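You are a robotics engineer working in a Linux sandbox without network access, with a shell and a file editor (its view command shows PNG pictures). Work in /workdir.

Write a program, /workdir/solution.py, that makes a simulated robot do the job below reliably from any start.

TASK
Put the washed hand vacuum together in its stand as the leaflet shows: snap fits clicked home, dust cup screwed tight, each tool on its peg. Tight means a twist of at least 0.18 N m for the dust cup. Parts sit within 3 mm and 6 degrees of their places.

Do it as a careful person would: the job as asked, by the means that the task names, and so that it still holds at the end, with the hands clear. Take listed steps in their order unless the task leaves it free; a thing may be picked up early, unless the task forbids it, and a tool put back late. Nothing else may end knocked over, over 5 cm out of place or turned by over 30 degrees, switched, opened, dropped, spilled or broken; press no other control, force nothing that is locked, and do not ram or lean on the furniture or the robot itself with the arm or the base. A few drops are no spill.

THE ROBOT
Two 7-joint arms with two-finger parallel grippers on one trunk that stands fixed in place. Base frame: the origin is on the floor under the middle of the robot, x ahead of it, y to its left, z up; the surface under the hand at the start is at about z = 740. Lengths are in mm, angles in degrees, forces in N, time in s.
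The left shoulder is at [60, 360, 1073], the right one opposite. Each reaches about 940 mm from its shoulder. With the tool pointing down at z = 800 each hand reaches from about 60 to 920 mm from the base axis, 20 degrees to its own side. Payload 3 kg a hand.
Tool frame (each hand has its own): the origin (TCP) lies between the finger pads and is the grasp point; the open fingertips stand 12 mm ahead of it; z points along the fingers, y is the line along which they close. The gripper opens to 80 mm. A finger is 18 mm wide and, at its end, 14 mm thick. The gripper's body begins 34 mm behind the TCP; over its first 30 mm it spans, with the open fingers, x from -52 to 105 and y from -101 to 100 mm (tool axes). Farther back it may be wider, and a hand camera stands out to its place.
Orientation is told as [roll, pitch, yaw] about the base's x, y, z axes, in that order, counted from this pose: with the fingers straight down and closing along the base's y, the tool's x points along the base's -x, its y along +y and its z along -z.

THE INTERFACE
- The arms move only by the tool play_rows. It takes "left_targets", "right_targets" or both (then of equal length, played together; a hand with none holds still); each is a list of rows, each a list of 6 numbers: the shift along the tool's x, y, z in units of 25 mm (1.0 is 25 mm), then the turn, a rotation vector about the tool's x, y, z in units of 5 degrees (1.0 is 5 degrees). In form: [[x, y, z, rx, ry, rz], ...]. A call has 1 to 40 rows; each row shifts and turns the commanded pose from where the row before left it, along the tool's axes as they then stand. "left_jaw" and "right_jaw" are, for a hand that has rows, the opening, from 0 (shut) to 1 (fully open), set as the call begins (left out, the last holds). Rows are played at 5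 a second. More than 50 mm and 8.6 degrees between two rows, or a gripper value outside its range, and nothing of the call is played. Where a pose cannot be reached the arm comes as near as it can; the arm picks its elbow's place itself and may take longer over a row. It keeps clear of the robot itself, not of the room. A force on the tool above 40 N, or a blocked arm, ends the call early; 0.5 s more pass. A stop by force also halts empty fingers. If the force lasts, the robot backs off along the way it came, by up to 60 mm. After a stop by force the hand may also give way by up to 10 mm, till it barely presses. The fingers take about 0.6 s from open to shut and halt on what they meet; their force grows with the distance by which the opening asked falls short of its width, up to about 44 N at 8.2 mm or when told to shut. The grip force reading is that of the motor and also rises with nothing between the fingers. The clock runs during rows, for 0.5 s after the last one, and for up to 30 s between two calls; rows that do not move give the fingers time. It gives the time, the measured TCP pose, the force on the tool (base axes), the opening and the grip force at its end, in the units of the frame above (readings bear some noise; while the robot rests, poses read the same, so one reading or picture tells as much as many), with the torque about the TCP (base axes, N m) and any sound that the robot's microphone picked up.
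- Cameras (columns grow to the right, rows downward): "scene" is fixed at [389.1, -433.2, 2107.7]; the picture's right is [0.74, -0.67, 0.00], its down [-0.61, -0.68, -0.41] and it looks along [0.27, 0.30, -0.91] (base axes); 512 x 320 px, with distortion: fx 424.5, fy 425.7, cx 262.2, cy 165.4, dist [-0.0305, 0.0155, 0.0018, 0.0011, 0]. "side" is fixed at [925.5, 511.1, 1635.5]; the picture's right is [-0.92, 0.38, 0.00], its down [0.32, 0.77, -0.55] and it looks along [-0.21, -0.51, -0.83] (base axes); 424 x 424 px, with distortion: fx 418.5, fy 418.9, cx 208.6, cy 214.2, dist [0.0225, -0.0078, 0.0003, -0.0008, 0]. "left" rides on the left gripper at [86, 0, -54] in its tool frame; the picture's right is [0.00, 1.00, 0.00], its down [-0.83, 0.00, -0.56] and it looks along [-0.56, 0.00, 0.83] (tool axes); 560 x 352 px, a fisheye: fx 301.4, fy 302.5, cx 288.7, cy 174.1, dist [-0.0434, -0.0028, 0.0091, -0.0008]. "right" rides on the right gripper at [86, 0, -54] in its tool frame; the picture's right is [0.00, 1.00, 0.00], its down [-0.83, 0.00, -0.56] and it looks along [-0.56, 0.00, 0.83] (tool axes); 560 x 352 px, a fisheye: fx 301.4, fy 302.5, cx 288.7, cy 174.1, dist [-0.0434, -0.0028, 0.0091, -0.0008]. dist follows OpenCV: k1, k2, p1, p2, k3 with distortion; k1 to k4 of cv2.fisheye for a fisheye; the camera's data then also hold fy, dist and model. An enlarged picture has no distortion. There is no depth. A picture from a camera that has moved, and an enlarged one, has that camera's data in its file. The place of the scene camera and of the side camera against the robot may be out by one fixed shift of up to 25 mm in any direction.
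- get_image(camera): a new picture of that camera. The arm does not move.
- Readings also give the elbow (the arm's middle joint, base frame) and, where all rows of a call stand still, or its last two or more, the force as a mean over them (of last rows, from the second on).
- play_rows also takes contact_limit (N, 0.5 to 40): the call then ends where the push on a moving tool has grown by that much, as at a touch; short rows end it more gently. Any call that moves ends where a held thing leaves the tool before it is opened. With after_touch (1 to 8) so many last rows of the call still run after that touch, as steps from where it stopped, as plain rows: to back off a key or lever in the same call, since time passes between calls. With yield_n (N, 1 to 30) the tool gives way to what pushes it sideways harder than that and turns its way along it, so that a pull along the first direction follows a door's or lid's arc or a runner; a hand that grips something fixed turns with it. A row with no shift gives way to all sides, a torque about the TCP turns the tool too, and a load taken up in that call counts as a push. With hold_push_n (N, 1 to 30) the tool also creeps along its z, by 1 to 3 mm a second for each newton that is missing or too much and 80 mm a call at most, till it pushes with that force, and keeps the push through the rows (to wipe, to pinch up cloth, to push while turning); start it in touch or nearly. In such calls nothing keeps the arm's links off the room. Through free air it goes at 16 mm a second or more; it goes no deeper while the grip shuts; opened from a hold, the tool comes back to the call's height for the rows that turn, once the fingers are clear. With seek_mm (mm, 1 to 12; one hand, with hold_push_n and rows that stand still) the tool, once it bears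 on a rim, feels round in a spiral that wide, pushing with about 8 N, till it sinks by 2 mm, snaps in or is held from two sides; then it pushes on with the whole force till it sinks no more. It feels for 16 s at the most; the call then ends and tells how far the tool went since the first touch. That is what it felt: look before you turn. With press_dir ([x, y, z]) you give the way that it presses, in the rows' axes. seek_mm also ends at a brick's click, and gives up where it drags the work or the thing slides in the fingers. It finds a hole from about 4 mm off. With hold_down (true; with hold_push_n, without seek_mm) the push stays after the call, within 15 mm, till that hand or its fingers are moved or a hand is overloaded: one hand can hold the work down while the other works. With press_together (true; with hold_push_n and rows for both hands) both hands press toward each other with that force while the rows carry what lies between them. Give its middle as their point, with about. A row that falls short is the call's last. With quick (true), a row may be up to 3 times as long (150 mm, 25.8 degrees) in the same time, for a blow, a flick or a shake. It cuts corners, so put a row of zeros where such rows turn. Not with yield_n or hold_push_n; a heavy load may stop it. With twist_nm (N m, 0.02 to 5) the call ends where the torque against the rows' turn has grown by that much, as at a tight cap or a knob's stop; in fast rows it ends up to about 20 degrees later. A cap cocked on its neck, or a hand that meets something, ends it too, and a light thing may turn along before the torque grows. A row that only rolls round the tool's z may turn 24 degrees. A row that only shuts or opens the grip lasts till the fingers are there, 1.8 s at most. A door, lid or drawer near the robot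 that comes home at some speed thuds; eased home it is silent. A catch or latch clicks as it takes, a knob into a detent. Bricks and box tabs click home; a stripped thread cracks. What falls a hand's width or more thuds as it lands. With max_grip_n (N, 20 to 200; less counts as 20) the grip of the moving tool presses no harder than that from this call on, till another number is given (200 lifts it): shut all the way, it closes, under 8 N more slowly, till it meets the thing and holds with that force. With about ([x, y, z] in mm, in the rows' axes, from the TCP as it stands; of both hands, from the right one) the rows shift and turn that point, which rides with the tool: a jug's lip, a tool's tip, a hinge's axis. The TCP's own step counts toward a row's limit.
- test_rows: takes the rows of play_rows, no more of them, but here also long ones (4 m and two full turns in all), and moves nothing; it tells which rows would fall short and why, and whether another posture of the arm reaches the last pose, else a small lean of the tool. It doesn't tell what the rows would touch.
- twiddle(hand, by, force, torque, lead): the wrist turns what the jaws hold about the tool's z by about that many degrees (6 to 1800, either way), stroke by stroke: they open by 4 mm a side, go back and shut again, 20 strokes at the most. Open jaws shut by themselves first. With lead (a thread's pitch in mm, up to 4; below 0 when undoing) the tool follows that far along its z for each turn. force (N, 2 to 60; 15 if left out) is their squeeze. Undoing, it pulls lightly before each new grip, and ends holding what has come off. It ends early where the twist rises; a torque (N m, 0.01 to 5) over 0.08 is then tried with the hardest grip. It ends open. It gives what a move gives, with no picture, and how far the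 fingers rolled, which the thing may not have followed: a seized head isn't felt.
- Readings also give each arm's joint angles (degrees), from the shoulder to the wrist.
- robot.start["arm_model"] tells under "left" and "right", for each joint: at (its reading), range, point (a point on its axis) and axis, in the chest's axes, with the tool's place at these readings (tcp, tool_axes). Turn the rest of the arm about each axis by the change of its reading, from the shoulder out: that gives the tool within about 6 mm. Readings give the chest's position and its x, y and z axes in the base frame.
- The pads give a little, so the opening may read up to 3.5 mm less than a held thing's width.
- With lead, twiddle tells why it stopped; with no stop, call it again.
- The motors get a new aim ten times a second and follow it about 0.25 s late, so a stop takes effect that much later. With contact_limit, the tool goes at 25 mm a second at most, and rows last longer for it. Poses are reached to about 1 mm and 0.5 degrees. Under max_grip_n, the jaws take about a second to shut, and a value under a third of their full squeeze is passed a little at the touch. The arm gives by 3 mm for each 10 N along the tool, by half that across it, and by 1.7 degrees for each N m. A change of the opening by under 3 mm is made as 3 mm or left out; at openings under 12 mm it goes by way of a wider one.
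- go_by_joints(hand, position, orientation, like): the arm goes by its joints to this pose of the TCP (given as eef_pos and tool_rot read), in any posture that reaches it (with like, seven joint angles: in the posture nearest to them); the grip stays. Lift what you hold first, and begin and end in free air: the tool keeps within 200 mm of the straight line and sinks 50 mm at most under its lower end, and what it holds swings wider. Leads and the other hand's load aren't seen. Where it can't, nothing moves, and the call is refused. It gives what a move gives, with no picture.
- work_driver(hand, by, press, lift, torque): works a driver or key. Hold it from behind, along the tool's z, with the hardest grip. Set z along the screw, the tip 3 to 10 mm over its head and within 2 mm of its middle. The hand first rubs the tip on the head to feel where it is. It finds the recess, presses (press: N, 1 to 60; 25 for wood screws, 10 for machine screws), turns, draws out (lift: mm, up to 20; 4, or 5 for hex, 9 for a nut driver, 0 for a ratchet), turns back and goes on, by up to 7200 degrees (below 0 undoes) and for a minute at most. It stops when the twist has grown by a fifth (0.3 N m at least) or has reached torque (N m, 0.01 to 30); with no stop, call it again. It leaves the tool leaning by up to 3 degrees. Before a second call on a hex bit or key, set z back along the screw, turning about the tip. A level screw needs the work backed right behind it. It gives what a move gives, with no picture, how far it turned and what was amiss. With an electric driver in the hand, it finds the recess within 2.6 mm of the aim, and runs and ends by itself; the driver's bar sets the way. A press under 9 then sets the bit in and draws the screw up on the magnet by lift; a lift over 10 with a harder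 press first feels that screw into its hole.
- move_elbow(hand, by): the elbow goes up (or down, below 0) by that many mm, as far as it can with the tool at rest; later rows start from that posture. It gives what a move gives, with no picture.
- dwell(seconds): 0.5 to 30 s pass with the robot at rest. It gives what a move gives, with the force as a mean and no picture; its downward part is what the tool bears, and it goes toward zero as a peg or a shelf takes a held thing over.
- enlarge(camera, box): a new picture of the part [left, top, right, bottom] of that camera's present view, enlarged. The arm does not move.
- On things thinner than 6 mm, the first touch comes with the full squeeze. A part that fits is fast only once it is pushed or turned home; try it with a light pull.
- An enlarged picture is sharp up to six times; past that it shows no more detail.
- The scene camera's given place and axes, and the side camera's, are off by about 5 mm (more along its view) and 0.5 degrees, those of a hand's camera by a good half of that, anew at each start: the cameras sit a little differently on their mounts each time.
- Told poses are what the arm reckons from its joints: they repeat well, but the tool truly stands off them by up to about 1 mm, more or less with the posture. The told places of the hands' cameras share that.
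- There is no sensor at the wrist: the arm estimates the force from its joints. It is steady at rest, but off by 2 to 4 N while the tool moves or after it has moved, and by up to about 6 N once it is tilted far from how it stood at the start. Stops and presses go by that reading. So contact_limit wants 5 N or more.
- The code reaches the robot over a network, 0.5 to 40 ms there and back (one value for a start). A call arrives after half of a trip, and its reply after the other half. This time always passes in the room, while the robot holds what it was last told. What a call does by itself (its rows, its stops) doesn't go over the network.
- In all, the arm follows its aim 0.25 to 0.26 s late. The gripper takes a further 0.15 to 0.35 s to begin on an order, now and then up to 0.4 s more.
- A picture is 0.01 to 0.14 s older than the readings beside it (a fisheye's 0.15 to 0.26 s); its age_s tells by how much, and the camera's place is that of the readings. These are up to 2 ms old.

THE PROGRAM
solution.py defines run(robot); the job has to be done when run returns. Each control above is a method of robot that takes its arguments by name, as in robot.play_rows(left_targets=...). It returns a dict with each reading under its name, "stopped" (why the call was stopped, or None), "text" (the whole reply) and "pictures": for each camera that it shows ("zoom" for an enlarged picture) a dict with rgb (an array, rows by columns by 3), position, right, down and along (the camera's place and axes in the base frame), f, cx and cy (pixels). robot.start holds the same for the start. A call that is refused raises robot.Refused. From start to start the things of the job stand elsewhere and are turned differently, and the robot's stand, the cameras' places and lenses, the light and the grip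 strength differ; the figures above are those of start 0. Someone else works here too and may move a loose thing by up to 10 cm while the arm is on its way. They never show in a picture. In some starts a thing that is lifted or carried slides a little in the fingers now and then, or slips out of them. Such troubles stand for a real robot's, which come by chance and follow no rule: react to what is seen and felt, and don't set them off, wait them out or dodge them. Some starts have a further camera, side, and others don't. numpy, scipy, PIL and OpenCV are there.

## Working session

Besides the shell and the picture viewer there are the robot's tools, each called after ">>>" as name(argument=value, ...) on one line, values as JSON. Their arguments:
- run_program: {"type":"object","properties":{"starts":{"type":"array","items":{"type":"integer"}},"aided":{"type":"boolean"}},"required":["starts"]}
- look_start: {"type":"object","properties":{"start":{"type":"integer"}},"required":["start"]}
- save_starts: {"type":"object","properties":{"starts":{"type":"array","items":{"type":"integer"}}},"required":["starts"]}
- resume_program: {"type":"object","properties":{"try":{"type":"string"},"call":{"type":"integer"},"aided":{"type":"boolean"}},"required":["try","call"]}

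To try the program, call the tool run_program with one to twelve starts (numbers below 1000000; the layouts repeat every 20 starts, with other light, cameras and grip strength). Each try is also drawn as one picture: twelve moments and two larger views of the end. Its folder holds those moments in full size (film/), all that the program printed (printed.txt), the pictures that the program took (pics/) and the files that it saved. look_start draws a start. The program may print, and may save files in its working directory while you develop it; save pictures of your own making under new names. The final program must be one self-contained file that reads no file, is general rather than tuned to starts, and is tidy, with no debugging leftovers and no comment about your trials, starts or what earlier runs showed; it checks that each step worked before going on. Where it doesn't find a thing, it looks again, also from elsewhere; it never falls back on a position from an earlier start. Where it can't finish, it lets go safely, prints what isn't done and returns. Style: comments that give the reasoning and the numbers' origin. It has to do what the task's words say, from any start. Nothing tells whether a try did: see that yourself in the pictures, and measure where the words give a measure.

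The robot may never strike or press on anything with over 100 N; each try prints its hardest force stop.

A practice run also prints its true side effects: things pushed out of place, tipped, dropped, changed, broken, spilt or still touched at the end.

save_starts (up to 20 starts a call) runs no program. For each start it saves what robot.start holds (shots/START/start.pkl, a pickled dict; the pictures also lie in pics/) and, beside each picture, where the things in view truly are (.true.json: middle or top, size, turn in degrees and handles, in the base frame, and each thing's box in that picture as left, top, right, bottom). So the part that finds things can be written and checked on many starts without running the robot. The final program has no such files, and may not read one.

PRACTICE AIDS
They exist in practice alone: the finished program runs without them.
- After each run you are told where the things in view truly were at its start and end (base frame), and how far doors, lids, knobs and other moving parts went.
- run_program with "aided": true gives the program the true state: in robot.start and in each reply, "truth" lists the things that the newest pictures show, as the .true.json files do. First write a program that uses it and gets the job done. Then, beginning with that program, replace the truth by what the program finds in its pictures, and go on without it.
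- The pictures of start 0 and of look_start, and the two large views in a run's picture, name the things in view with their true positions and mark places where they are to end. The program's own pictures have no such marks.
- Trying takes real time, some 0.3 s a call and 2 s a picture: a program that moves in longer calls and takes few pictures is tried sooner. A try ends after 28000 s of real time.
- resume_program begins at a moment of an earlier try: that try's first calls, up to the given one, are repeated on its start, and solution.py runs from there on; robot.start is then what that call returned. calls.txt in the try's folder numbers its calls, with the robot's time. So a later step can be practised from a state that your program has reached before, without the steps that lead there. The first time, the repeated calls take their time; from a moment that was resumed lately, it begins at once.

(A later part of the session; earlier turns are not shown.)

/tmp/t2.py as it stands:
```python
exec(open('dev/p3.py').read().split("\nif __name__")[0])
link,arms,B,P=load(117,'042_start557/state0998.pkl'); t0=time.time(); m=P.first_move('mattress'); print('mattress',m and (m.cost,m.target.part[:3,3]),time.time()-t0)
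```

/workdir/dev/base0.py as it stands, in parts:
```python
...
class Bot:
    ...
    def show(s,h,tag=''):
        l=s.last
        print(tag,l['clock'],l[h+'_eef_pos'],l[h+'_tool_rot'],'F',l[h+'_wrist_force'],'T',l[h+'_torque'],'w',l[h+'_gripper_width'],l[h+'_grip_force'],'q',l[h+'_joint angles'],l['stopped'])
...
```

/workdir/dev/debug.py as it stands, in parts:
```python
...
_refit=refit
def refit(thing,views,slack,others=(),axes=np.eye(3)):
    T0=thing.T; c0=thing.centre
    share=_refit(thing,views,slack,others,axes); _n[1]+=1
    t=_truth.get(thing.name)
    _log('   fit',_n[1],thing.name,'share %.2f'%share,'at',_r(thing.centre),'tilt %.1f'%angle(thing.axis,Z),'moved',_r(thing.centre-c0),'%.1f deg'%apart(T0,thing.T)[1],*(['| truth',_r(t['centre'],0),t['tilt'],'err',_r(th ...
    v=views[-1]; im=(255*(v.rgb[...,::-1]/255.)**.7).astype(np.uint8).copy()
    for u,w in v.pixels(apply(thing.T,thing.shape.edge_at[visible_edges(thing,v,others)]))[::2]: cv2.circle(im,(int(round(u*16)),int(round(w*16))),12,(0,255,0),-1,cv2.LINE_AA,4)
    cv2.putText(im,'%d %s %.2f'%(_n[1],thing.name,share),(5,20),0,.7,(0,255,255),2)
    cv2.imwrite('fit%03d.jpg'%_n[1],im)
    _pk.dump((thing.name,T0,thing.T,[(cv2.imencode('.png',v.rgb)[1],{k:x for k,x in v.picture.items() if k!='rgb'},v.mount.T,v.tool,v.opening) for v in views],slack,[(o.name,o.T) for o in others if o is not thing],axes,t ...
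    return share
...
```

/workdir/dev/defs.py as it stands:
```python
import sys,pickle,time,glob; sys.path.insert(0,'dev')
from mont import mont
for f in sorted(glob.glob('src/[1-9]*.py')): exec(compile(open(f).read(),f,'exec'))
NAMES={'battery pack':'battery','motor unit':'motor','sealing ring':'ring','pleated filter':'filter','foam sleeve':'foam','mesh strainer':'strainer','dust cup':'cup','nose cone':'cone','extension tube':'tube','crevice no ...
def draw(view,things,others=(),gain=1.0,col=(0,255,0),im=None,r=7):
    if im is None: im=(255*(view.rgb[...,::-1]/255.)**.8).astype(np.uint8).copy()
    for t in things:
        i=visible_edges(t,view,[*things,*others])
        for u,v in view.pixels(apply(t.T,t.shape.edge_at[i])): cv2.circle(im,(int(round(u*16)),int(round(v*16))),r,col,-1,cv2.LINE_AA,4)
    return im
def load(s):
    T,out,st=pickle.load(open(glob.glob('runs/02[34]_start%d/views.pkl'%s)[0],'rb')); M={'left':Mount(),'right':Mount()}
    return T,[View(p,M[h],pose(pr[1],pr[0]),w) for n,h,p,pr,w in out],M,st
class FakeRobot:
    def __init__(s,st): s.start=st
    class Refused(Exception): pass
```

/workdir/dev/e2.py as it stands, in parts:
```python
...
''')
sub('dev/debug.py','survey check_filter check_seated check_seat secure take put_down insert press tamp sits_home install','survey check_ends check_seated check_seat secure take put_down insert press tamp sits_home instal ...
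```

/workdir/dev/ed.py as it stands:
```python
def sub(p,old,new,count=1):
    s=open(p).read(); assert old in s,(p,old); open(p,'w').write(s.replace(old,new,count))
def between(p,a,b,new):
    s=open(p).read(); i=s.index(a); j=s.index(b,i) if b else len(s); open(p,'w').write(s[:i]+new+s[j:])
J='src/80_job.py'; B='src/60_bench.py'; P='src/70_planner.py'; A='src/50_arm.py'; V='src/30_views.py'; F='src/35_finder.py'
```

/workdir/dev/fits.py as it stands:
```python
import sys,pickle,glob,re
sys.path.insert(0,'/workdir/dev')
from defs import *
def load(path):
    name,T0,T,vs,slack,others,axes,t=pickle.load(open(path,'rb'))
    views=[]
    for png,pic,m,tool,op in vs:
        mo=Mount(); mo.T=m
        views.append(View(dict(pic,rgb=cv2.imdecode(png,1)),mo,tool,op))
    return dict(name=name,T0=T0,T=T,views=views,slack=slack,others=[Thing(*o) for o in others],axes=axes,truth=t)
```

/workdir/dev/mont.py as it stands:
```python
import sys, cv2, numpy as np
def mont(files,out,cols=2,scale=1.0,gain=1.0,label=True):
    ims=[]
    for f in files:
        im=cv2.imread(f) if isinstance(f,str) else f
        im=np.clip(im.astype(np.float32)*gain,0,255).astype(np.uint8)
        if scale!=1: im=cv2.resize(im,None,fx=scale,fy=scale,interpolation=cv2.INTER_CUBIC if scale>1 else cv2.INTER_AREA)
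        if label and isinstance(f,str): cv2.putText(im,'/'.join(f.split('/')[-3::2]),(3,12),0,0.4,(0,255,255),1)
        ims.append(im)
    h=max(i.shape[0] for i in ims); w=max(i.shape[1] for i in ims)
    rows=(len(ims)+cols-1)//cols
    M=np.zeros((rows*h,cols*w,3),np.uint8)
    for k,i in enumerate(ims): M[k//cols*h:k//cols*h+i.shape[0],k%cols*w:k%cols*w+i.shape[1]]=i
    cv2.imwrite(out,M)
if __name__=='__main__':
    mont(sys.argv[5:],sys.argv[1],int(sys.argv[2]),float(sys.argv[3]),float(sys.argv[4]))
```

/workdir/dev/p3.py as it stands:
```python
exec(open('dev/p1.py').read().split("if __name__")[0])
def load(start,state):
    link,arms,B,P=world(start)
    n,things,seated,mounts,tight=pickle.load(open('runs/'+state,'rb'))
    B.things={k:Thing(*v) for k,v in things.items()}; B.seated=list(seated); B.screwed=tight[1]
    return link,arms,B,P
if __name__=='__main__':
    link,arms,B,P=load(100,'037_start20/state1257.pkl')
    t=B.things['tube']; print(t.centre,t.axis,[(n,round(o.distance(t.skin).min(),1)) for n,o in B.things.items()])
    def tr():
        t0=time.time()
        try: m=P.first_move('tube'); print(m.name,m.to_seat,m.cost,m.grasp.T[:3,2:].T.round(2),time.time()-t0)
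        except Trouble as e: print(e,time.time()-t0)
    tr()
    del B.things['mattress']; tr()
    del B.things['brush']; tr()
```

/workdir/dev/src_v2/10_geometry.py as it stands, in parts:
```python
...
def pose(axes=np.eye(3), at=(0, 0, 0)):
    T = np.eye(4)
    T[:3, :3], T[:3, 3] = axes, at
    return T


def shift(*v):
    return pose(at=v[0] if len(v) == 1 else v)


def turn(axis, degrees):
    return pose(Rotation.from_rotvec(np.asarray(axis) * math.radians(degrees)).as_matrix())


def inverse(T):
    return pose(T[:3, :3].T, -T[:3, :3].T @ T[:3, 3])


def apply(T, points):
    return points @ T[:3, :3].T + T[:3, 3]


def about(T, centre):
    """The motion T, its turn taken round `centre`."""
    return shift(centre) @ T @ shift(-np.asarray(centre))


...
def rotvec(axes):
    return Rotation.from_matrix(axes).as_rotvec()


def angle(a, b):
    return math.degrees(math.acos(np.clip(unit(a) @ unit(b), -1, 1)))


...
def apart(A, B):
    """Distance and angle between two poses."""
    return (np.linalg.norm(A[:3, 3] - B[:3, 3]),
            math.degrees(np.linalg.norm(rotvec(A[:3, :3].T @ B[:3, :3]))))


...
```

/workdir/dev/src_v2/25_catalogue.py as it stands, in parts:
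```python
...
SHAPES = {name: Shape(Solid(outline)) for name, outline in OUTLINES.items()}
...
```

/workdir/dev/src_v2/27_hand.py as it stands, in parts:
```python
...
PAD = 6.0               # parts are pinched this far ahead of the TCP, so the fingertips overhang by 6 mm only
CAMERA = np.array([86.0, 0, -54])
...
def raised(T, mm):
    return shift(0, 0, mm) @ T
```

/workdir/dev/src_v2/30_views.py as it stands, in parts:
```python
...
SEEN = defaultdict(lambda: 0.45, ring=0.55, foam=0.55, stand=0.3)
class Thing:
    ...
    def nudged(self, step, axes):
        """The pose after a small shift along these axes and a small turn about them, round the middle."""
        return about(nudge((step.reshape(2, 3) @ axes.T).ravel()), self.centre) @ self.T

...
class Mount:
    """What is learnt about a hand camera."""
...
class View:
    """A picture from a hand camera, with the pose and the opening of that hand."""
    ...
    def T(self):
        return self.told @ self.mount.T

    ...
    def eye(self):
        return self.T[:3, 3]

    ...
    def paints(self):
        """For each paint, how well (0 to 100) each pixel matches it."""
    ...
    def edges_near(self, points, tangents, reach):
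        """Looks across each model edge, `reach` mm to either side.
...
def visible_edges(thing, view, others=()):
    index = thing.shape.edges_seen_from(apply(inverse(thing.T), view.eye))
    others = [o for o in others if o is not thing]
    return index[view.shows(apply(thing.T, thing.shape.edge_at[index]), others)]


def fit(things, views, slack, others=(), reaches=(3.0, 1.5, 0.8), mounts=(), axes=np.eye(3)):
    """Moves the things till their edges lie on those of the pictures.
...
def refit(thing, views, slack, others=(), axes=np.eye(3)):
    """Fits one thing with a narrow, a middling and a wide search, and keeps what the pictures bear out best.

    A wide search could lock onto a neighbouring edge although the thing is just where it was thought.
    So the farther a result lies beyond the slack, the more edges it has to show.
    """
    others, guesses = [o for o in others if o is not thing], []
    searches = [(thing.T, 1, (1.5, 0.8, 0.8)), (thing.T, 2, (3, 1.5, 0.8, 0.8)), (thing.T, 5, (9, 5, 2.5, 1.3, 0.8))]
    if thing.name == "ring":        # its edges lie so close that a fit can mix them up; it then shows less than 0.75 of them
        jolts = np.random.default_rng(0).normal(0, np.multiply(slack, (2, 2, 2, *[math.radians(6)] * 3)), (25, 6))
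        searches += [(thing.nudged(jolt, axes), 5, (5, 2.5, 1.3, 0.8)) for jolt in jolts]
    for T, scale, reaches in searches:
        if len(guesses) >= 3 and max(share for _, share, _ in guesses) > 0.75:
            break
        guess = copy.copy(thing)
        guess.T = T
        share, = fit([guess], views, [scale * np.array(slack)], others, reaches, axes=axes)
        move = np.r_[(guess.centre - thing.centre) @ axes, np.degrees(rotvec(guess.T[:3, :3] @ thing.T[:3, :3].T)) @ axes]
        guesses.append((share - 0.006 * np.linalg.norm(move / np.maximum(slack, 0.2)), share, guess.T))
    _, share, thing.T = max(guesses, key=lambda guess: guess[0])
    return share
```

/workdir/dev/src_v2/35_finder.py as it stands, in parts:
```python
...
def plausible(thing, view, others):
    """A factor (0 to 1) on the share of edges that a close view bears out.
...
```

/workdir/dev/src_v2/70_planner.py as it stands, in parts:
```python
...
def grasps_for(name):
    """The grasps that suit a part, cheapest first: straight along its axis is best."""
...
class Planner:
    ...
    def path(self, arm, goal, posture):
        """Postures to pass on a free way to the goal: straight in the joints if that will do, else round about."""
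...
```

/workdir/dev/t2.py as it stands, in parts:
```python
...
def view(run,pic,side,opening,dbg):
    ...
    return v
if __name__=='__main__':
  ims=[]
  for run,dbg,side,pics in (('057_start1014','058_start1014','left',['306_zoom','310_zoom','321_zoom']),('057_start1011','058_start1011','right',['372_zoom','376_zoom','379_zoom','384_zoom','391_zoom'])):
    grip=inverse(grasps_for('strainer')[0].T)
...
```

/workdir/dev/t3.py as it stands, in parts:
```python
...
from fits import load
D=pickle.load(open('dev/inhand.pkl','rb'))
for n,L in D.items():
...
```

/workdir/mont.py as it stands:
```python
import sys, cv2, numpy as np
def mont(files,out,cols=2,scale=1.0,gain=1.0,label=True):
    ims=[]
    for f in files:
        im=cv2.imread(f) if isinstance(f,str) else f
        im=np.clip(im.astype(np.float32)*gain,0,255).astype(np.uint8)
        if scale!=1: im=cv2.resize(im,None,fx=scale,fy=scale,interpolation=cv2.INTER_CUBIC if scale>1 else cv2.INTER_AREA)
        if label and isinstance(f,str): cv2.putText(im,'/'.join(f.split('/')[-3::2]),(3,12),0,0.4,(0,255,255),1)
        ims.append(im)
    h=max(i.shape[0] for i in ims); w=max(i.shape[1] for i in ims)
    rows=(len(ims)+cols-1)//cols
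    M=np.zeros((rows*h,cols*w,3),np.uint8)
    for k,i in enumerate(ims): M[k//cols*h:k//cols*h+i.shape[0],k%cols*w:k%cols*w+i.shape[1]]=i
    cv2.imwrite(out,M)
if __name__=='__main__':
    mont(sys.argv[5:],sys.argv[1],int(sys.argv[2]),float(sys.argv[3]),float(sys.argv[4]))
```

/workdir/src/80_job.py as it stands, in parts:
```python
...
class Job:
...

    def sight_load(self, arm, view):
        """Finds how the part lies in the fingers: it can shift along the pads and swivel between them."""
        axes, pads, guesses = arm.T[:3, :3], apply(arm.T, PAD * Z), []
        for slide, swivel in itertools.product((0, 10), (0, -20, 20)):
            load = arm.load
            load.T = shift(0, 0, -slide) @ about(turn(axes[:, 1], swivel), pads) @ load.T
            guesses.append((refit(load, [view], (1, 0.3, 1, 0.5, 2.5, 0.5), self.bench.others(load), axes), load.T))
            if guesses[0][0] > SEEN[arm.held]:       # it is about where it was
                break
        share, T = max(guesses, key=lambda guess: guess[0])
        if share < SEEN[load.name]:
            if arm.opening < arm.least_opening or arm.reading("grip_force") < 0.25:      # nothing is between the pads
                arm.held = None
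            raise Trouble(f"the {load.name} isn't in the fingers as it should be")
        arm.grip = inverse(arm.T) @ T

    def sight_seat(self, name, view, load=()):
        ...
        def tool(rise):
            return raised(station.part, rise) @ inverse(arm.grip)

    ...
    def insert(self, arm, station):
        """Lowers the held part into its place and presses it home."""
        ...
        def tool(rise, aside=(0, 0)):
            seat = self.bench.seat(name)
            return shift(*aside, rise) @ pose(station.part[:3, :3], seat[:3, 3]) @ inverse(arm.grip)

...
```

View /workdir/v/m.png

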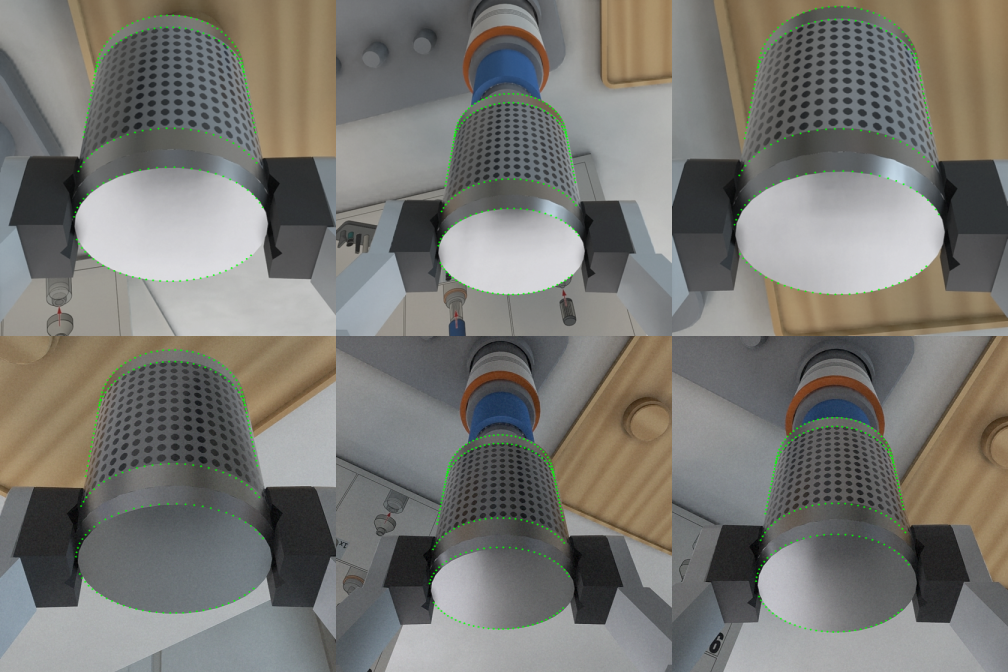

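```bash
cd /workdir && export OMP_NUM_THREADS=1 OPENBLAS_NUM_THREADS=1; cat > dev/t4.py <<'P'
import glob,pickle,sys,json
sys.path.insert(0,'dev')
from defs import *
for f in sorted(glob.glob('runs/0[345]*/fit*.pkl')):
    try: name,T0,T,vs,slack,others,axes,t=pickle.load(open(f,'rb'))
    except Exception as e: continue
    if not np.allclose(axes,np.eye(3)) and name not in ('ring','foam'):
        d=(Thing(name,T).centre-Thing(name,T0).centre); r=np.degrees(rotvec(T[:3,:3]@T0[:3,:3].T))@axes
        if np.linalg.norm(d)>2 or np.linalg.norm(r)>3:
            print(f[5:],name,'tool',np.round(d@axes,1),'rot',np.round(r,1),'lean %.0f'%angle(axes[:,2],-Z),'tilt %.0f'%angle(T[:3,2],Z),(t['tilt'],np.round(Thing(name,T).centre-t['centre'],1)) if t else '')
P
python dev/t4.py | tail -70
```

```text
031_start0/fit022.pkl motor tool [-1.8 -0.2  1.7] rot [-0.1 -0.3 -0.2] lean 70 tilt 0 (1, array([-0.7,  0.2,  1.8]))
033_start0/fit041.pkl filter tool [ 1.9 -0.1 -0.8] rot [-0.   0.6  0.2] lean 90 tilt 1 (0, array([-0.5, -0.9, -2.5]))
034_start12/fit089.pkl cup tool [-0.7  0.4 -0.5] rot [ 0.1 -4.1 -0.2] lean 79 tilt 4 (4, array([0.7, 0.3, 0.9]))
034_start23/fit171.pkl crevice tool [ 0.1 -0.1  4.3] rot [-0.6 -0.3  0.6] lean 1 tilt 1 (1, array([-1.2,  1.3,  0.6]))
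035_start16/fit195.pkl tube tool [-2.   0.2  1.5] rot [ 0.7  2.4 -0.1] lean 20 tilt 2 (0, array([ 1.5,  0.3, -0. ]))
035_start16/fit196.pkl tube tool [ 4.9  0.1 -1.4] rot [-0.6  3.4  0. ] lean 22 tilt 3 (2, array([-0.4, -3. , -0.6]))
035_start16/fit198.pkl tube tool [-1.8 -0.4 -1.2] rot [ 0.1 -6.1 -0.3] lean 26 tilt 6 (6, array([-0.1, -2.6,  1.2]))
035_start19/fit041.pkl motor tool [-1.   0.1  1.8] rot [-0.  -1.8 -0.1] lean 61 tilt 2 (3, array([ 0.7,  2.1, -0.4]))
036_start20/fit132.pkl strainer tool [ 0.8  0.5 -1.3] rot [ 0.1 -4.1  0. ] lean 11 tilt 5 (0, array([0.8, 0.4, 4.7]))
036_start35/fit034.pkl motor tool [-7.8 -1.4  7.4] rot [ 0.2  0.5 -0.1] lean 41 tilt 91 (91, array([-1.4, -1.4,  0.4]))
036_start38/fit339.pkl tube tool [0.1 3.3 0.8] rot [ 0.4  0.2 -0.6] lean 31 tilt 91 (91, array([ 4.5, -0.3,  3.1]))
037_start35/fit032.pkl motor tool [-0.1  0.1  2.1] rot [ 0.3 -3.8  0.1] lean 51 tilt 4 (4, array([-0.7, -0.7,  0.6]))
037_start35/fit161.pkl mattress tool [ 1.  -0.2  2.5] rot [0.  1.3 0. ] lean 10 tilt 1 (2, array([-0.4, -0.5,  0.8]))
037_start35/fit210.pkl tube tool [-1.4  1.   1.2] rot [ 0.5 -0.8 -0.1] lean 20 tilt 1 (1, array([1. , 0.6, 7. ]))
038_start40/fit085.pkl crevice tool [0.5 1.5 3.7] rot [ 0.3  0.4 -0.4] lean 0 tilt 1 (0, array([ 1.1,  0.5, -1. ]))
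038_start40/fit086.pkl crevice tool [-0.  -0.3  3.6] rot [-0.  -0.1 -0.4] lean 0 tilt 0 (0, array([ 0.5,  0.7, -0.4]))
038_start40/fit125.pkl mattress tool [ 0.7 -0.1  5.3] rot [ 0.2 -2.6  0.3] lean 20 tilt 2 (2, array([-0.8, -1.2,  0.2]))
038_start44/fit030.pkl motor tool [ 0.4 -0.2  5.7] rot [-0.1  0.4 -0. ] lean 0 tilt 0 (0, array([-0.8,  1.8,  0.4]))
038_start44/fit052.pkl filter tool [-0.5 -0.2  2.5] rot [ 0.  -0.7 -0.1] lean 90 tilt 1 (1, array([ 0.7, -0.6, -0.3]))
038_start49/fit143.pkl tube tool [-1.4  1.3  0.8] rot [ 0.4  1.3 -0.1] lean 20 tilt 1 (0, array([2.1, 1. , 0.5]))
038_start55/fit051.pkl filter tool [-0.3 -0.1  2.3] rot [0.3 2.  0.1] lean 70 tilt 2 (2, array([-0.5,  0. , -0.7]))
038_start55/fit138.pkl crevice tool [ 0.3 -0.3  2.4] rot [-0.4 -0.   0. ] lean 1 tilt 0 (1, array([-0.6, -0.2,  0.7]))
038_start55/fit140.pkl crevice tool [-0.5  0.1  2.6] rot [-0.2  0.2 -0.1] lean 1 tilt 0 (1, array([-0.2, -0.4,  0.6]))
038_start58/fit021.pkl battery tool [-0.3  0.5 11.2] rot [-0.9 18.4  1. ] lean 10 tilt 18 (0, array([2.8, 1.3, 0.9]))
038_start58/fit022.pkl battery tool [ 7.3  0.4 11.2] rot [-0.  19.6  0.4] lean 10 tilt 0 (0, array([-0.7,  1.3,  0.2]))
038_start58/fit023.pkl battery tool [-2.9  0.3 10.4] rot [-2.2 -3.3  1.2] lean 10 tilt 17 (0, array([1. , 1.2, 2.8]))
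038_start58/fit024.pkl battery tool [1.4 0.4 1.4] rot [-0.  -0.4  0. ] lean 10 tilt 0 (0, array([-0.7,  1.3,  0.2]))
038_start58/fit025.pkl battery tool [5.6 0.4 1.4] rot [-0.  19.6  0.2] lean 10 tilt 0 (0, array([-0.7,  1.3,  0.2]))
038_start58/fit026.pkl battery tool [-6.   0.7  2.6] rot [ 0.8 -1.3 -0.4] lean 10 tilt 19 (0, array([2.7, 1.6, 1. ]))
040_start245/fit144.pkl tube tool [ 3.2  0.3 -1.7] rot [-0.4  0.5 -0. ] lean 21 tilt 1 (1, array([-1. , -1. ,  0.7]))
040_start56/fit015.pkl battery tool [ 5.  -0.7  6.5] rot [ 2.1 12.8  0.5] lean 0 tilt 8 (0, array([-0.6, -0.3,  9.1]))
040_start56/fit016.pkl battery tool [-2.   0.7  1.7] rot [-0.2  2.6  0.1] lean 0 tilt 23 (0, array([-1.8,  1.2, 13.9]))
040_start56/fit017.pkl battery tool [-0.1 -0.9  4.9] rot [ 0.2 -0.4  0.3] lean 0 tilt 0 (0, array([ 0.3, -0.4,  0. ]))
040_start56/fit018.pkl battery tool [ 4.  -0.9  5.6] rot [ 0.3 19.6 -0.5] lean 0 tilt 0 (0, array([ 0.4, -0.4,  0. ]))
040_start56/fit019.pkl battery tool [-2.6 -0.5  1.6] rot [-0.6  1.6  0.2] lean 0 tilt 22 (0, array([-1.3, -0.1,  4. ]))
040_start56/fit034.pkl motor tool [4.  0.  3.8] rot [-0.5  0.3 -0.2] lean 48 tilt 0 (0, array([-0.9,  0.6,  0.5]))
040_start59/fit046.pkl motor tool [ 1.  -0.2  3.1] rot [ 0.4 -0.8  0.3] lean 50 tilt 1 (1, array([-1.2,  1. , -0.4]))
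042_start454/fit059.pkl filter tool [ 3.   0.1 -1.3] rot [0.2 0.6 0.1] lean 5 tilt 86 (90, array([-1.3, -4. ,  2.2]))
042_start454/fit063.pkl filter tool [ 1.6 -0.1  0.7] rot [ 0.   3.1 -0.1] lean 89 tilt 3 (180, array([0.5, 1.6, 4.5]))
042_start483/fit159.pkl mattress tool [0.  0.7 3.2] rot [-0.9  1.5  0.2] lean 10 tilt 2 (2, array([0.5, 1.1, 1.5]))
042_start505/fit178.pkl crevice tool [0.7 0.5 1.9] rot [0.2 0.4 0.8] lean 10 tilt 0 (0, array([0.5, 0.9, 0.8]))
042_start505/fit179.pkl crevice tool [-0.9  0.   1.8] rot [ 0.1  1.4 -0.1] lean 10 tilt 2 (0, array([-0.1,  1.3, -0.7]))
043_start529/fit023.pkl battery tool [0.  1.5 0.5] rot [-2.7 -8.1 -1. ] lean 35 tilt 52 (52, array([-0.3,  0.3,  0.1]))
044_start557/fit053.pkl tube tool [-1.5  0.5  1.4] rot [ 0.8  1.7 -0.2] lean 20 tilt 2 (1, array([0.9, 1. , 0.4]))
054_start2008/fit030.pkl motor tool [-0.  -0.2  4.7] rot [-0.  -0.2 -0. ] lean 0 tilt 0 (1, array([ 0. , -0.2,  1.2]))
058_start1011/fit144.pkl crevice tool [0.6 0.3 2. ] rot [0.4 0.3 0.3] lean 0 tilt 0 (0, array([-0.7,  0.6, -0.6]))
058_start1013/fit098.pkl cup tool [ 5.9 -0.2  0.6] rot [ 0.1 -0.8 -0.1] lean 89 tilt 1 (1, array([ 0.1, -0.1,  1.4]))
058_start1014/fit150.pkl crevice tool [-2.4  0.2  1.4] rot [-0.   3.5  0.1] lean 20 tilt 4 (0, array([ 0.2,  1.4, -0.2]))
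058_start1019/fit180.pkl crevice tool [ 0.3 -0.4 -0.9] rot [-0.   3.3  0.2] lean 2 tilt 99 (98, array([ 0.2, -0.5,  1.2]))
```

```bash
cd /workdir && export OMP_NUM_THREADS=1 OPENBLAS_NUM_THREADS=1; cat > dev/t5.py <<'P'
import glob,pickle,sys,json,collections
sys.path.insert(0,'dev')
from defs import *
from fits import load
from t2 import view
SL=(1,0.3,1,0.5,2.5,0.5)
def cases(names,per):
    D=pickle.load(open('dev/inhand.pkl','rb'))
    for n in names:
        L=[x for x in D[n] if min(abs(x[1]-x[2]),abs(180-x[1]-x[2]))<1.5 and x[3]<2.5]
        for f,*_ in L[::max(1,len(L)//per)][:per]:
            d=load(f); v=d['views'][0]
            sq=np.clip(round(2*SHAPES['foam'].radius-0.4-v.opening),0,6) if n=='foam' else 0
            yield f,Thing(n,d['T'],sq),v,d['others']
    if 'strainer' in names:
      for run,dbg,side,pics in (('057_start1014','058_start1014','left',['306_zoom','310_zoom','321_zoom']),('057_start1011','058_start1011','right',['372_zoom','376_zoom','384_zoom'])):
        for pic in pics:
            v=view(run,pic,side,38.4,dbg); t=Thing('strainer',v.tool@shift(0,0,3)@inverse(grasps_for('strainer')[0].T))
            fit([t],[v],[SL],[],(1.5,.8,.8),axes=v.tool[:3,:3]); yield run+pic,t,v,[]
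def old(t,v,others):
    axes,pads,guesses=v.tool[:3,:3],apply(v.tool,PAD*Z),[]
    for slide,swivel in itertools.product((0,10),(0,-20,20)):
        ld=copy.copy(t); ld.T=shift(0,0,-slide)@about(turn(axes[:,1],swivel),pads)@t.T
        guesses.append((refit(ld,[v],SL,others,axes),ld.T))
        if guesses[0][0]>SEEN[t.name]: break
    return max(guesses,key=lambda g:g[0])
def chance(t,v,others):
    index=visible_edges(t,v,others)
    _,offset,strength=v.edges_near(apply(t.T,t.shape.edge_at[index]),t.shape.tangent[index]@t.T[:3,:3].T,2.5)
    return np.mean([np.max(strength*np.exp(-0.5*((offset-s)/0.4)**2),1).mean() for s in (-2,-1.5,-1,1,1.5,2)])
def allfits(t,v,others):
    axes,pads,out=v.tool[:3,:3],apply(v.tool,PAD*Z),[]
    for swivel,slide in [(0,s) for s in (0,3,6,9,12)]+[(w,s) for w in (-20,-10,10,20) for s in (0,)]+[(-20,10),(20,10)]:
        for scale,reaches in ((1,(1.5,.8,.8)),(2,(3,1.5,.8,.8)),(5,(9,5,2.5,1.3,.8))):
            if scale==5 and (slide not in (0,10) or abs(swivel)==10): continue
            ld=copy.copy(t); ld.T=shift(0,0,-slide)@about(turn(axes[:,1],swivel),pads)@t.T
            s,=fit([ld],[v],[scale*np.array(SL)],others,reaches,axes=axes)
            out.append((swivel,slide,scale,s,chance(ld,v,others) if s>0.3 else 0,ld.T))
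    return out
if __name__=='__main__':
    R=[]; rng=np.random.default_rng(1)
    for f,t,v,others in cases(sys.argv[2:],8):
        for slide,swivel in ((0,0),(2.8,0),(5,0),(8,0),(11,0),(0,rng.choice([-8,8])),(2,rng.choice([-18,18]))):
            g=copy.copy(t); g.T=shift(*rng.normal(0,0.4,3))@shift(0,0,slide)@about(turn(v.tool[:3,1],swivel),apply(v.tool,PAD*Z))@t.T
            R.append((f,t.name,slide,swivel,t.T,g.T,v.tool,old(g,v,others),allfits(g,v,others)))
        print(f,t.name,time.process_time(),flush=True)
        pickle.dump(R,open(sys.argv[1],'wb'))
P
(timeout 3000 python dev/t5.py dev/Sa.pkl strainer motor filter cone crevice tube > dev/a.txt 2>&1 &) ; (timeout 3000 python dev/t5.py dev/Sb.pkl battery foam cup mattress brush ring > dev/b.txt 2>&1 &); sleep 120; cat dev/a.txt dev/b.txt
```

```text
runs/040_start201/fit075.pkl strainer 5.248857439
runs/040_start266/fit072.pkl strainer 9.522220184
runs/040_start330/fit077.pkl strainer 13.895438663
runs/040_start59/fit100.pkl strainer 18.490390195
runs/042_start454/fit111.pkl strainer 23.220938851
runs/042_start505/fit098.pkl strainer 28.367191744
runs/050_start2006/fit077.pkl strainer 32.302750452
runs/058_start1011/fit081.pkl strainer 36.949544495
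runs/040_start201/fit030.pkl motor 44.122185244
runs/040_start330/fit031.pkl motor 50.150893251
runs/042_start454/fit035.pkl motor 55.120504217
runs/050_start2000/fit038.pkl motor 61.077230729
runs/053_start2000/fit039.pkl motor 68.091052746
runs/053_start2018/fit035.pkl motor 74.586673935
runs/054_start2009/fit027.pkl motor 82.286566133
runs/055_start2011/fit030.pkl motor 89.378669796
runs/040_start201/fit052.pkl filter 93.112595005
runs/040_start287/fit052.pkl filter 96.885363254
runs/040_start43/fit054.pkl filter 101.790954659
runs/042_start433/fit069.pkl filter 105.215081103
runs/042_start483/fit091.pkl filter 109.102217149
runs/043_start529/fit064.pkl filter 113.067880914
runs/054_start2002/fit059.pkl filter 117.132628432
runs/040_start201/fit019.pkl battery 7.889645991
runs/040_start330/fit019.pkl battery 16.142552349
runs/042_start461/fit016.pkl battery 23.171463776
runs/050_start2003/fit016.pkl battery 30.656903671
runs/053_start2000/fit018.pkl battery 37.183969181
runs/053_start2016/fit017.pkl battery 45.64409407
runs/054_start2011/fit019.pkl battery 51.725044039
runs/055_start2015/fit017.pkl battery 58.228188133
runs/040_start201/fit061.pkl foam 62.215296988
runs/040_start266/fit057.pkl foam 66.116375249
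runs/040_start330/fit060.pkl foam 70.209568934
runs/040_start59/fit083.pkl foam 74.331266969
runs/042_start433/fit090.pkl foam 78.780283907
runs/042_start483/fit106.pkl foam 83.217894153
runs/043_start529/fit073.pkl foam 87.453411847
runs/058_start1011/fit069.pkl foam 91.722761709
runs/040_start201/fit087.pkl cup 99.761351261
runs/040_start266/fit084.pkl cup 107.537957543
runs/040_start330/fit087.pkl cup 114.127019918
```

```bash
cd /workdir && export OMP_NUM_THREADS=1 OPENBLAS_NUM_THREADS=1; while pgrep -f t5.py >/dev/null; do sleep 5; [ $((++n)) -gt 60 ] && break; done; cat > dev/t6.py <<'P'
import pickle,sys,collections
sys.path.insert(0,'dev')
from defs import *
R=pickle.load(open('dev/Sa.pkl','rb'))+pickle.load(open('dev/Sb.pkl','rb'))
def bad(name,T,T0):
    return np.linalg.norm((T[:3,3]-T0[:3,3])[:2])>1.3 or angle(T[:3,2],T0[:3,2])>3
def pick(r,cw,sw,dw,use=lambda a:True):
    f,name,slide,swivel,T0,G,tool,old,A=r; c0=Thing(name,G).centre
    def score(a):
        d=Thing(name,a[5]).centre-c0
        return a[3]-cw*a[4]-sw*apart(G,a[5])[1]-dw*np.linalg.norm(d*(1,1,0.3))
    return max(filter(use,A),key=score)
def table(label,fn):
    C=collections.Counter(); K=collections.Counter()
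    for r in R:
        b=bad(r[1],fn(r),r[4]); C[r[1]]+=b; K[(r[2],abs(r[3]))]+=b
    print('%-26s'%label,sum(C.values()),' '.join('%s %d'%(k[:4],v) for k,v in C.items()),'|',[int(v) for v in K.values()])
if __name__=='__main__':
  print(len(R))
  table('old',lambda r:r[7][1])
  for cw in (0,0.5,1):
    for sw,dw in ((0.002,0.003),(0.004,0.003),(0.004,0.008),(0.008,0.003)):
        table('all %s %s %s'%(cw,sw,dw),lambda r:pick(r,cw,sw,dw)[5])
P
python dev/t6.py
```

```text
714
old                        147 stra 68 moto 5 filt 9 cone 0 crev 21 tube 14 batt 4 foam 2 cup 1 matt 13 brus 3 ring 7 | [0, 13, 16, 29, 44, 10, 35]
all 0 0.002 0.003          7 stra 6 moto 0 filt 0 cone 0 crev 1 tube 0 batt 0 foam 0 cup 0 matt 0 brus 0 ring 0 | [0, 0, 0, 0, 1, 1, 5]
all 0 0.004 0.003          6 stra 5 moto 0 filt 0 cone 0 crev 1 tube 0 batt 0 foam 0 cup 0 matt 0 brus 0 ring 0 | [0, 0, 0, 0, 0, 1, 5]
all 0 0.004 0.008          6 stra 5 moto 0 filt 0 cone 0 crev 1 tube 0 batt 0 foam 0 cup 0 matt 0 brus 0 ring 0 | [0, 0, 0, 0, 0, 1, 5]
all 0 0.008 0.003          9 stra 8 moto 0 filt 0 cone 0 crev 1 tube 0 batt 0 foam 0 cup 0 matt 0 brus 0 ring 0 | [0, 0, 0, 0, 0, 2, 7]
all 0.5 0.002 0.003        4 stra 4 moto 0 filt 0 cone 0 crev 0 tube 0 batt 0 foam 0 cup 0 matt 0 brus 0 ring 0 | [0, 0, 0, 0, 0, 0, 4]
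all 0.5 0.004 0.003        4 stra 4 moto 0 filt 0 cone 0 crev 0 tube 0 batt 0 foam 0 cup 0 matt 0 brus 0 ring 0 | [0, 0, 0, 0, 0, 0, 4]
all 0.5 0.004 0.008        4 stra 4 moto 0 filt 0 cone 0 crev 0 tube 0 batt 0 foam 0 cup 0 matt 0 brus 0 ring 0 | [0, 0, 0, 0, 0, 0, 4]
all 0.5 0.008 0.003        6 stra 6 moto 0 filt 0 cone 0 crev 0 tube 0 batt 0 foam 0 cup 0 matt 0 brus 0 ring 0 | [0, 0, 0, 0, 0, 0, 6]
all 1 0.002 0.003          5 stra 3 moto 0 filt 0 cone 0 crev 0 tube 0 batt 0 foam 0 cup 0 matt 0 brus 0 ring 2 | [1, 1, 0, 0, 0, 0, 3]
all 1 0.004 0.003          7 stra 5 moto 0 filt 0 cone 0 crev 0 tube 0 batt 0 foam 0 cup 0 matt 0 brus 0 ring 2 | [1, 0, 0, 0, 0, 0, 6]
all 1 0.004 0.008          5 stra 4 moto 0 filt 0 cone 0 crev 0 tube 1 batt 0 foam 0 cup 0 matt 0 brus 0 ring 0 | [0, 0, 0, 0, 0, 0, 5]
all 1 0.008 0.003          9 stra 7 moto 0 filt 0 cone 0 crev 0 tube 1 batt 0 foam 0 cup 0 matt 0 brus 0 ring 1 | [0, 0, 0, 0, 0, 0, 9]
```

```bash
cd /workdir && export OMP_NUM_THREADS=1 OPENBLAS_NUM_THREADS=1; cat > dev/t7.py <<'P'
from t6 import *
SL=np.array((1,0.3,1,0.5,2.5,0.5))
def p2(r,use=lambda a:True):
    f,name,slide,swivel,T0,G,tool,old,A=r; c0=Thing(name,G).centre; axes=tool[:3,:3]
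    def score(a):
        mv=np.r_[(Thing(name,a[5]).centre-c0)@axes,np.degrees(rotvec(a[5][:3,:3]@G[:3,:3].T))@axes]
        return a[3]-0.006*np.linalg.norm(mv/SL)
    return max(filter(use,A),key=score)[5]
def p3(r,w,use=lambda a:True):
    f,name,slide,swivel,T0,G,tool,old,A=r
    return max(filter(use,A),key=lambda a:a[3]-w*sum(apart(G,a[5])))[5]
table('refit penalty',p2)
for w in (0.001,0.002,0.003,0.005): table('apart %s'%w,lambda r:p3(r,w))
table('slides only',lambda r:p2(r,lambda a:a[0]==0))
table('no wide',lambda r:p2(r,lambda a:a[2]<5 or a[:2]==(0,0)))
table('mid only',lambda r:p2(r,lambda a:a[2]==2 or a[:2]==(0,0)))
table('narrow only',lambda r:p2(r,lambda a:a[2]==1 or a[:2]==(0,0)))
for label,fn in (('old',lambda r:r[7][1]),('new',p2)):
    E=collections.defaultdict(list)
    for r in R:
        if r[2:4]==(0,0): T=fn(r); E[r[1]].append(np.linalg.norm((T[:3,3]-r[4][:3,3])))
    print(label,{k[:4]:round(max(v),2) for k,v in E.items()})
P
python dev/t7.py
```

```text
refit penalty              7 stra 6 moto 0 filt 0 cone 0 crev 1 tube 0 batt 0 foam 0 cup 0 matt 0 brus 0 ring 0 | [0, 0, 0, 0, 1, 1, 5]
apart 0.001                7 stra 6 moto 0 filt 0 cone 0 crev 1 tube 0 batt 0 foam 0 cup 0 matt 0 brus 0 ring 0 | [0, 0, 0, 0, 1, 1, 5]
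apart 0.002                6 stra 5 moto 0 filt 0 cone 0 crev 1 tube 0 batt 0 foam 0 cup 0 matt 0 brus 0 ring 0 | [0, 0, 0, 0, 0, 1, 5]
apart 0.003                6 stra 5 moto 0 filt 0 cone 0 crev 1 tube 0 batt 0 foam 0 cup 0 matt 0 brus 0 ring 0 | [0, 0, 0, 0, 0, 1, 5]
apart 0.005                7 stra 6 moto 0 filt 0 cone 0 crev 0 tube 0 batt 0 foam 0 cup 0 matt 1 brus 0 ring 0 | [0, 0, 0, 0, 0, 1, 6]
slides only                63 stra 19 moto 4 filt 4 cone 0 crev 9 tube 5 batt 5 foam 1 cup 5 matt 8 brus 0 ring 3 | [0, 0, 0, 0, 0, 11, 52]
no wide                    7 stra 5 moto 0 filt 0 cone 0 crev 1 tube 0 batt 0 foam 0 cup 0 matt 1 brus 0 ring 0 | [0, 0, 0, 0, 0, 1, 6]
mid only                   32 stra 30 moto 0 filt 0 cone 0 crev 1 tube 0 batt 0 foam 0 cup 0 matt 1 brus 0 ring 0 | [0, 3, 5, 5, 4, 1, 14]
narrow only                16 stra 5 moto 2 filt 2 cone 0 crev 3 tube 1 batt 0 foam 0 cup 0 matt 1 brus 0 ring 2 | [0, 0, 0, 0, 0, 1, 15]
old {'stra': np.float64(0.55), 'moto': np.float64(0.32), 'filt': np.float64(0.39), 'cone': np.float64(0.08), 'crev': np.float64(0.32), 'tube': np.float64(0.11), 'batt': np.float64(0.03), 'foam': np.float64(0.08), 'cup': np.float64(0.16), 'matt': np.float64(0.1), 'brus': np.float64(0.09), 'ring': np.float64(0.29)}
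new {'stra': np.float64(0.55), 'moto': np.float64(0.32), 'filt': np.float64(0.39), 'cone': np.float64(0.12), 'crev': np.float64(0.32), 'tube': np.float64(0.11), 'batt': np.float64(0.04), 'foam': np.float64(0.13), 'cup': np.float64(0.16), 'matt': np.float64(0.1), 'brus': np.float64(0.09), 'ring': np.float64(0.29)}
```

```bash
cd /workdir && export OMP_NUM_THREADS=1 OPENBLAS_NUM_THREADS=1; python - <<'P'
import sys; sys.path.insert(0,'dev')
from ed import *
between(V,'def refit(','        guess = copy.copy(thing)','''def refit(thing, views, slack, others=(), axes=np.eye(3), starts=()):
    """Fits one thing with a wide search and with narrower ones, and keeps what the pictures bear out best.

    A wide search can lock onto neighbouring edges, such as stripes, pleats or mesh. So the narrow ones also
    set out from the poses in `starts`, and the farther a result lies beyond the slack, the more edges it has to show.
    """
    others, guesses = [o for o in others if o is not thing], []
    searches = [(T, *width) for T in (thing.T, *starts) for width in ((1, (1.5, 0.8, 0.8)), (2, (3, 1.5, 0.8, 0.8)))]
    searches.append((thing.T, 5, (9, 5, 2.5, 1.3, 0.8)))
    least = len(searches)
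    if thing.name == "ring":        # its edges lie so close that a fit can mix them up; it then shows less than 0.75 of them
        jolts = np.random.default_rng(0).normal(0, np.multiply(slack, (2, 2, 2, *[math.radians(6)] * 3)), (25, 6))
        searches += [(thing.nudged(jolt, axes), 5, (5, 2.5, 1.3, 0.8)) for jolt in jolts]
    for T, scale, reaches in searches:
        if len(guesses) >= least and max(share for _, share, _ in guesses) > 0.75:
            break
''')
between(J,'    def sight_load(','        if share < SEEN[load.name]:','''    def sight_load(self, arm, view):
        """Finds how the part lies in the fingers: it can slide down between the pads and swivel on them."""
        load, axes, pads = arm.load, arm.T[:3, :3], apply(arm.T, PAD * Z)
        starts = [raised(load.T, -slide) for slide in (3, 6, 9, 12)]
        starts += [raised(about(turn(axes[:, 1], swivel), pads) @ load.T, -slide)
                   for swivel in (-20, -10, 10, 20) for slide in (0, 3, 9)]
        share = refit(load, [view], (1, 0.3, 1, 0.5, 2.5, 0.5), self.bench.others(load), axes, starts)
''')
sub(J,"arm.grip = inverse(arm.T) @ T\n","arm.grip = inverse(arm.T) @ load.T\n")
sub('dev/debug.py','def refit(thing,views,slack,others=(),axes=np.eye(3)):','def refit(thing,views,slack,others=(),axes=np.eye(3),starts=()):')
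sub('dev/debug.py','_refit(thing,views,slack,others,axes)','_refit(thing,views,slack,others,axes,starts)')
P
cat dev/white.py | head -30; cat dev/chk.py | head -40
```

```text
import sys,json; sys.path.insert(0,'dev')
from defs import *
for run in sys.argv[1:]:
    print(run)
    for f in sorted(glob.glob(f'runs/{run}/pics/*_left.png'))[:8]+sorted(glob.glob(f'runs/{run}/pics/*_zoom.png'))[:14]:
        p=json.load(open(f[:-4]+'.json')); p['rgb']=cv2.imread(f)[...,::-1]
        v=View(p,Mount(),shift(0,0,5000),80)
        red, green, blue = np.moveaxis(np.log(cv2.GaussianBlur(v.rgb.astype(np.float32), (0, 0), 1) + 10), 2, 0)
        cues = np.dstack([(red + green + blue) / 3, red - green, blue - green])
        spots = np.dstack(np.meshgrid(*(np.arange(*span, 15.0) for span in WORK_AREA), TABLE_Z)).reshape(-1, 3)
        u, w = v.pixels(spots[v.shows(spots)]).astype(int).T
        table = cues[w, u][cues[w, u, 1] - cues[w, u, 2] < 0.35]
        if len(table): print(f.split('/')[-1], 'L' if p['position'][1]>0 else 'R', len(table), np.round(np.median(table[table[:, 0] >= np.percentile(table[:, 0], 40)], 0),2), v.rgb.mean().round())
"""Scores the end state of runs from the last truth that the run printed."""
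```

```bash
cd /workdir && export OMP_NUM_THREADS=1 OPENBLAS_NUM_THREADS=1; cat > dev/t8.py <<'P'
import glob,pickle,sys,json,collections,os,functools
sys.path.insert(0,'dev')
from defs import *
from fits import load
@functools.lru_cache(None)
def whites(run,side):
    mo=Mount()
    for f in sorted(glob.glob(f'{run}/pics/*_{side}.png'))[1:7]:
        p=json.load(open(f[:-4]+'.json')); p['rgb']=cv2.imread(f)[...,::-1]
        v=View(p,mo,np.eye(4),80); v.tool=v.told@inverse(pose(np.c_[[0,1,0],[-.83,0,-.56],[-.56,0,.83]],CAMERA)); v.paints()
    return mo.whites
def loadc(f):
    d=load(f); run=os.path.dirname(f); st=pickle.load(open(sorted(glob.glob(run+'/state*.pkl'))[0],'rb'))
    v=d['views'][-1]; side='left' if np.abs(v.mount.T-st[3][0]).max()<np.abs(v.mount.T-st[3][1]).max() else 'right'
    v.mount.whites=whites(run,side); return d
if __name__=='__main__':
    D=collections.defaultdict(list)
    for f in sorted(glob.glob('runs/0[45]*/fit*.pkl')):
        name,T0,T,vs,slack,others,axes,t=pickle.load(open(f,'rb'))
        if np.allclose(axes,np.eye(3)) and t and len(vs)==1 and tuple(slack[:2])==(1,1) and slack[2]<0.29 and name in sys.argv[1:] and np.linalg.norm(Thing(name,T).centre-t['centre'])<3: D[name].append(f)
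    rng=np.random.default_rng(0)
    for n,L in D.items():
        C=collections.defaultdict(collections.Counter); right=[]; wrong=[]
        for f in L[::max(1,len(L)//16)][:16]:
            d=loadc(f); v=d['views'][0]
            if not v.mount.whites: continue
            for mm in (0,3,6,10,15,25,40,70):
                a=rng.uniform(0,6.3); g=Thing(n,shift(mm*np.cos(a),mm*np.sin(a),0)@d['T'])
                s=refit(g,[v],d['slack'],d['others']); s*=plausible(g,v,d['others'])
                ok=np.linalg.norm(g.centre-Thing(n,d['T']).centre)<2
                C[mm]['no' if s<SEEN[n] else 'ok' if ok else 'BAD']+=1; (right if ok else wrong).append(s)
        print(n,' '.join('%d:%d/%d/%d'%(mm,c['ok'],c['no'],c['BAD']) for mm,c in C.items()),'right',np.round(np.percentile(right,[0,10,50]),2),'wrong',np.round(np.percentile(wrong,[50,90,100]),2),flush=True)
P
python dev/t8.py strainer motor filter cone crevice tube > dev/a.txt 2>&1 & python dev/t8.py battery foam cup mattress brush ring > dev/b.txt 2>&1; wait; cat dev/a.txt dev/b.txt
```

```text
cone 0:16/0/0 3:16/0/0 6:16/0/0 10:16/0/0 15:2/14/0 25:0/16/0 40:0/16/0 70:0/16/0 right [0.63 0.71 0.78] wrong [0.11 0.17 0.28]
crevice 0:15/1/0 3:15/1/0 6:15/1/0 10:12/2/2 15:1/12/3 25:0/16/0 40:0/15/1 70:0/16/0 right [0.15 0.77 0.89] wrong [0.01 0.4  0.65]
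filter 0:16/0/0 3:16/0/0 6:16/0/0 10:7/7/2 15:0/16/0 25:0/16/0 40:0/16/0 70:0/16/0 right [0.46 0.53 0.69] wrong [0.14 0.38 0.54]
strainer 0:16/0/0 3:16/0/0 6:13/1/2 10:13/2/1 15:3/8/5 25:0/15/1 40:0/16/0 70:0/16/0 right [0.58 0.67 0.73] wrong [0.15 0.49 0.62]
motor 0:16/0/0 3:16/0/0 6:16/0/0 10:13/3/0 15:0/14/2 25:0/16/0 40:0/15/1 70:0/16/0 right [0.34 0.71 0.81] wrong [0.18 0.37 0.47]
tube 0:15/1/0 3:15/1/0 6:15/1/0 10:11/3/2 15:1/15/0 25:0/16/0 40:0/16/0 70:0/16/0 right [0.31 0.7  0.81] wrong [0.09 0.31 0.57]
brush 0:16/0/0 3:16/0/0 6:16/0/0 10:16/0/0 15:0/16/0 25:0/16/0 40:0/16/0 70:0/16/0 right [0.84 0.86 0.88] wrong [0.04 0.21 0.29]
mattress 0:16/0/0 3:16/0/0 6:16/0/0 10:13/3/0 15:1/15/0 25:0/16/0 40:0/16/0 70:0/16/0 right [0.53 0.66 0.73] wrong [0.06 0.22 0.3 ]
cup 0:16/0/0 3:16/0/0 6:15/1/0 10:7/9/0 15:0/16/0 25:0/16/0 40:0/16/0 70:0/16/0 right [0.33 0.52 0.61] wrong [0.17 0.32 0.4 ]
ring 0:15/1/0 3:15/1/0 6:13/1/2 10:10/2/4 15:3/11/2 25:0/16/0 40:0/16/0 70:0/16/0 right [0.26 0.7  0.87] wrong [0.08 0.56 0.71]
battery 0:16/0/0 3:16/0/0 6:15/0/1 10:11/4/1 15:0/16/0 25:0/16/0 40:0/16/0 70:0/16/0 right [0.51 0.62 0.73] wrong [0.12 0.3  0.71]
foam 0:16/0/0 3:16/0/0 6:16/0/0 10:15/1/0 15:1/15/0 25:1/15/0 40:0/16/0 70:0/16/0 right [0.85 0.86 0.9 ] wrong [0.07 0.2  0.45]
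```

```bash
cd /workdir && export OMP_NUM_THREADS=1 OPENBLAS_NUM_THREADS=1; sed -e "s/s=refit(g,\[v\],d\['slack'\],d\['others'\])/s=refit(g,[v],d['slack'],d['others'],starts=[shift(mm_*turn(Z,a_)[:3,0])@g.T for mm_,st in ((6,60),(12,30)) for a_ in range(0,360,st)])/" dev/t8.py > dev/t8b.py
python dev/t8b.py strainer motor filter cone crevice tube > dev/a.txt 2>&1 & python dev/t8b.py battery foam cup mattress brush ring > dev/b.txt 2>&1; wait; cat dev/a.txt dev/b.txt
```

```text
Still running in the background as job /tmp/bash_jobs.1000/27de98d86b39 (pid 15603).
```

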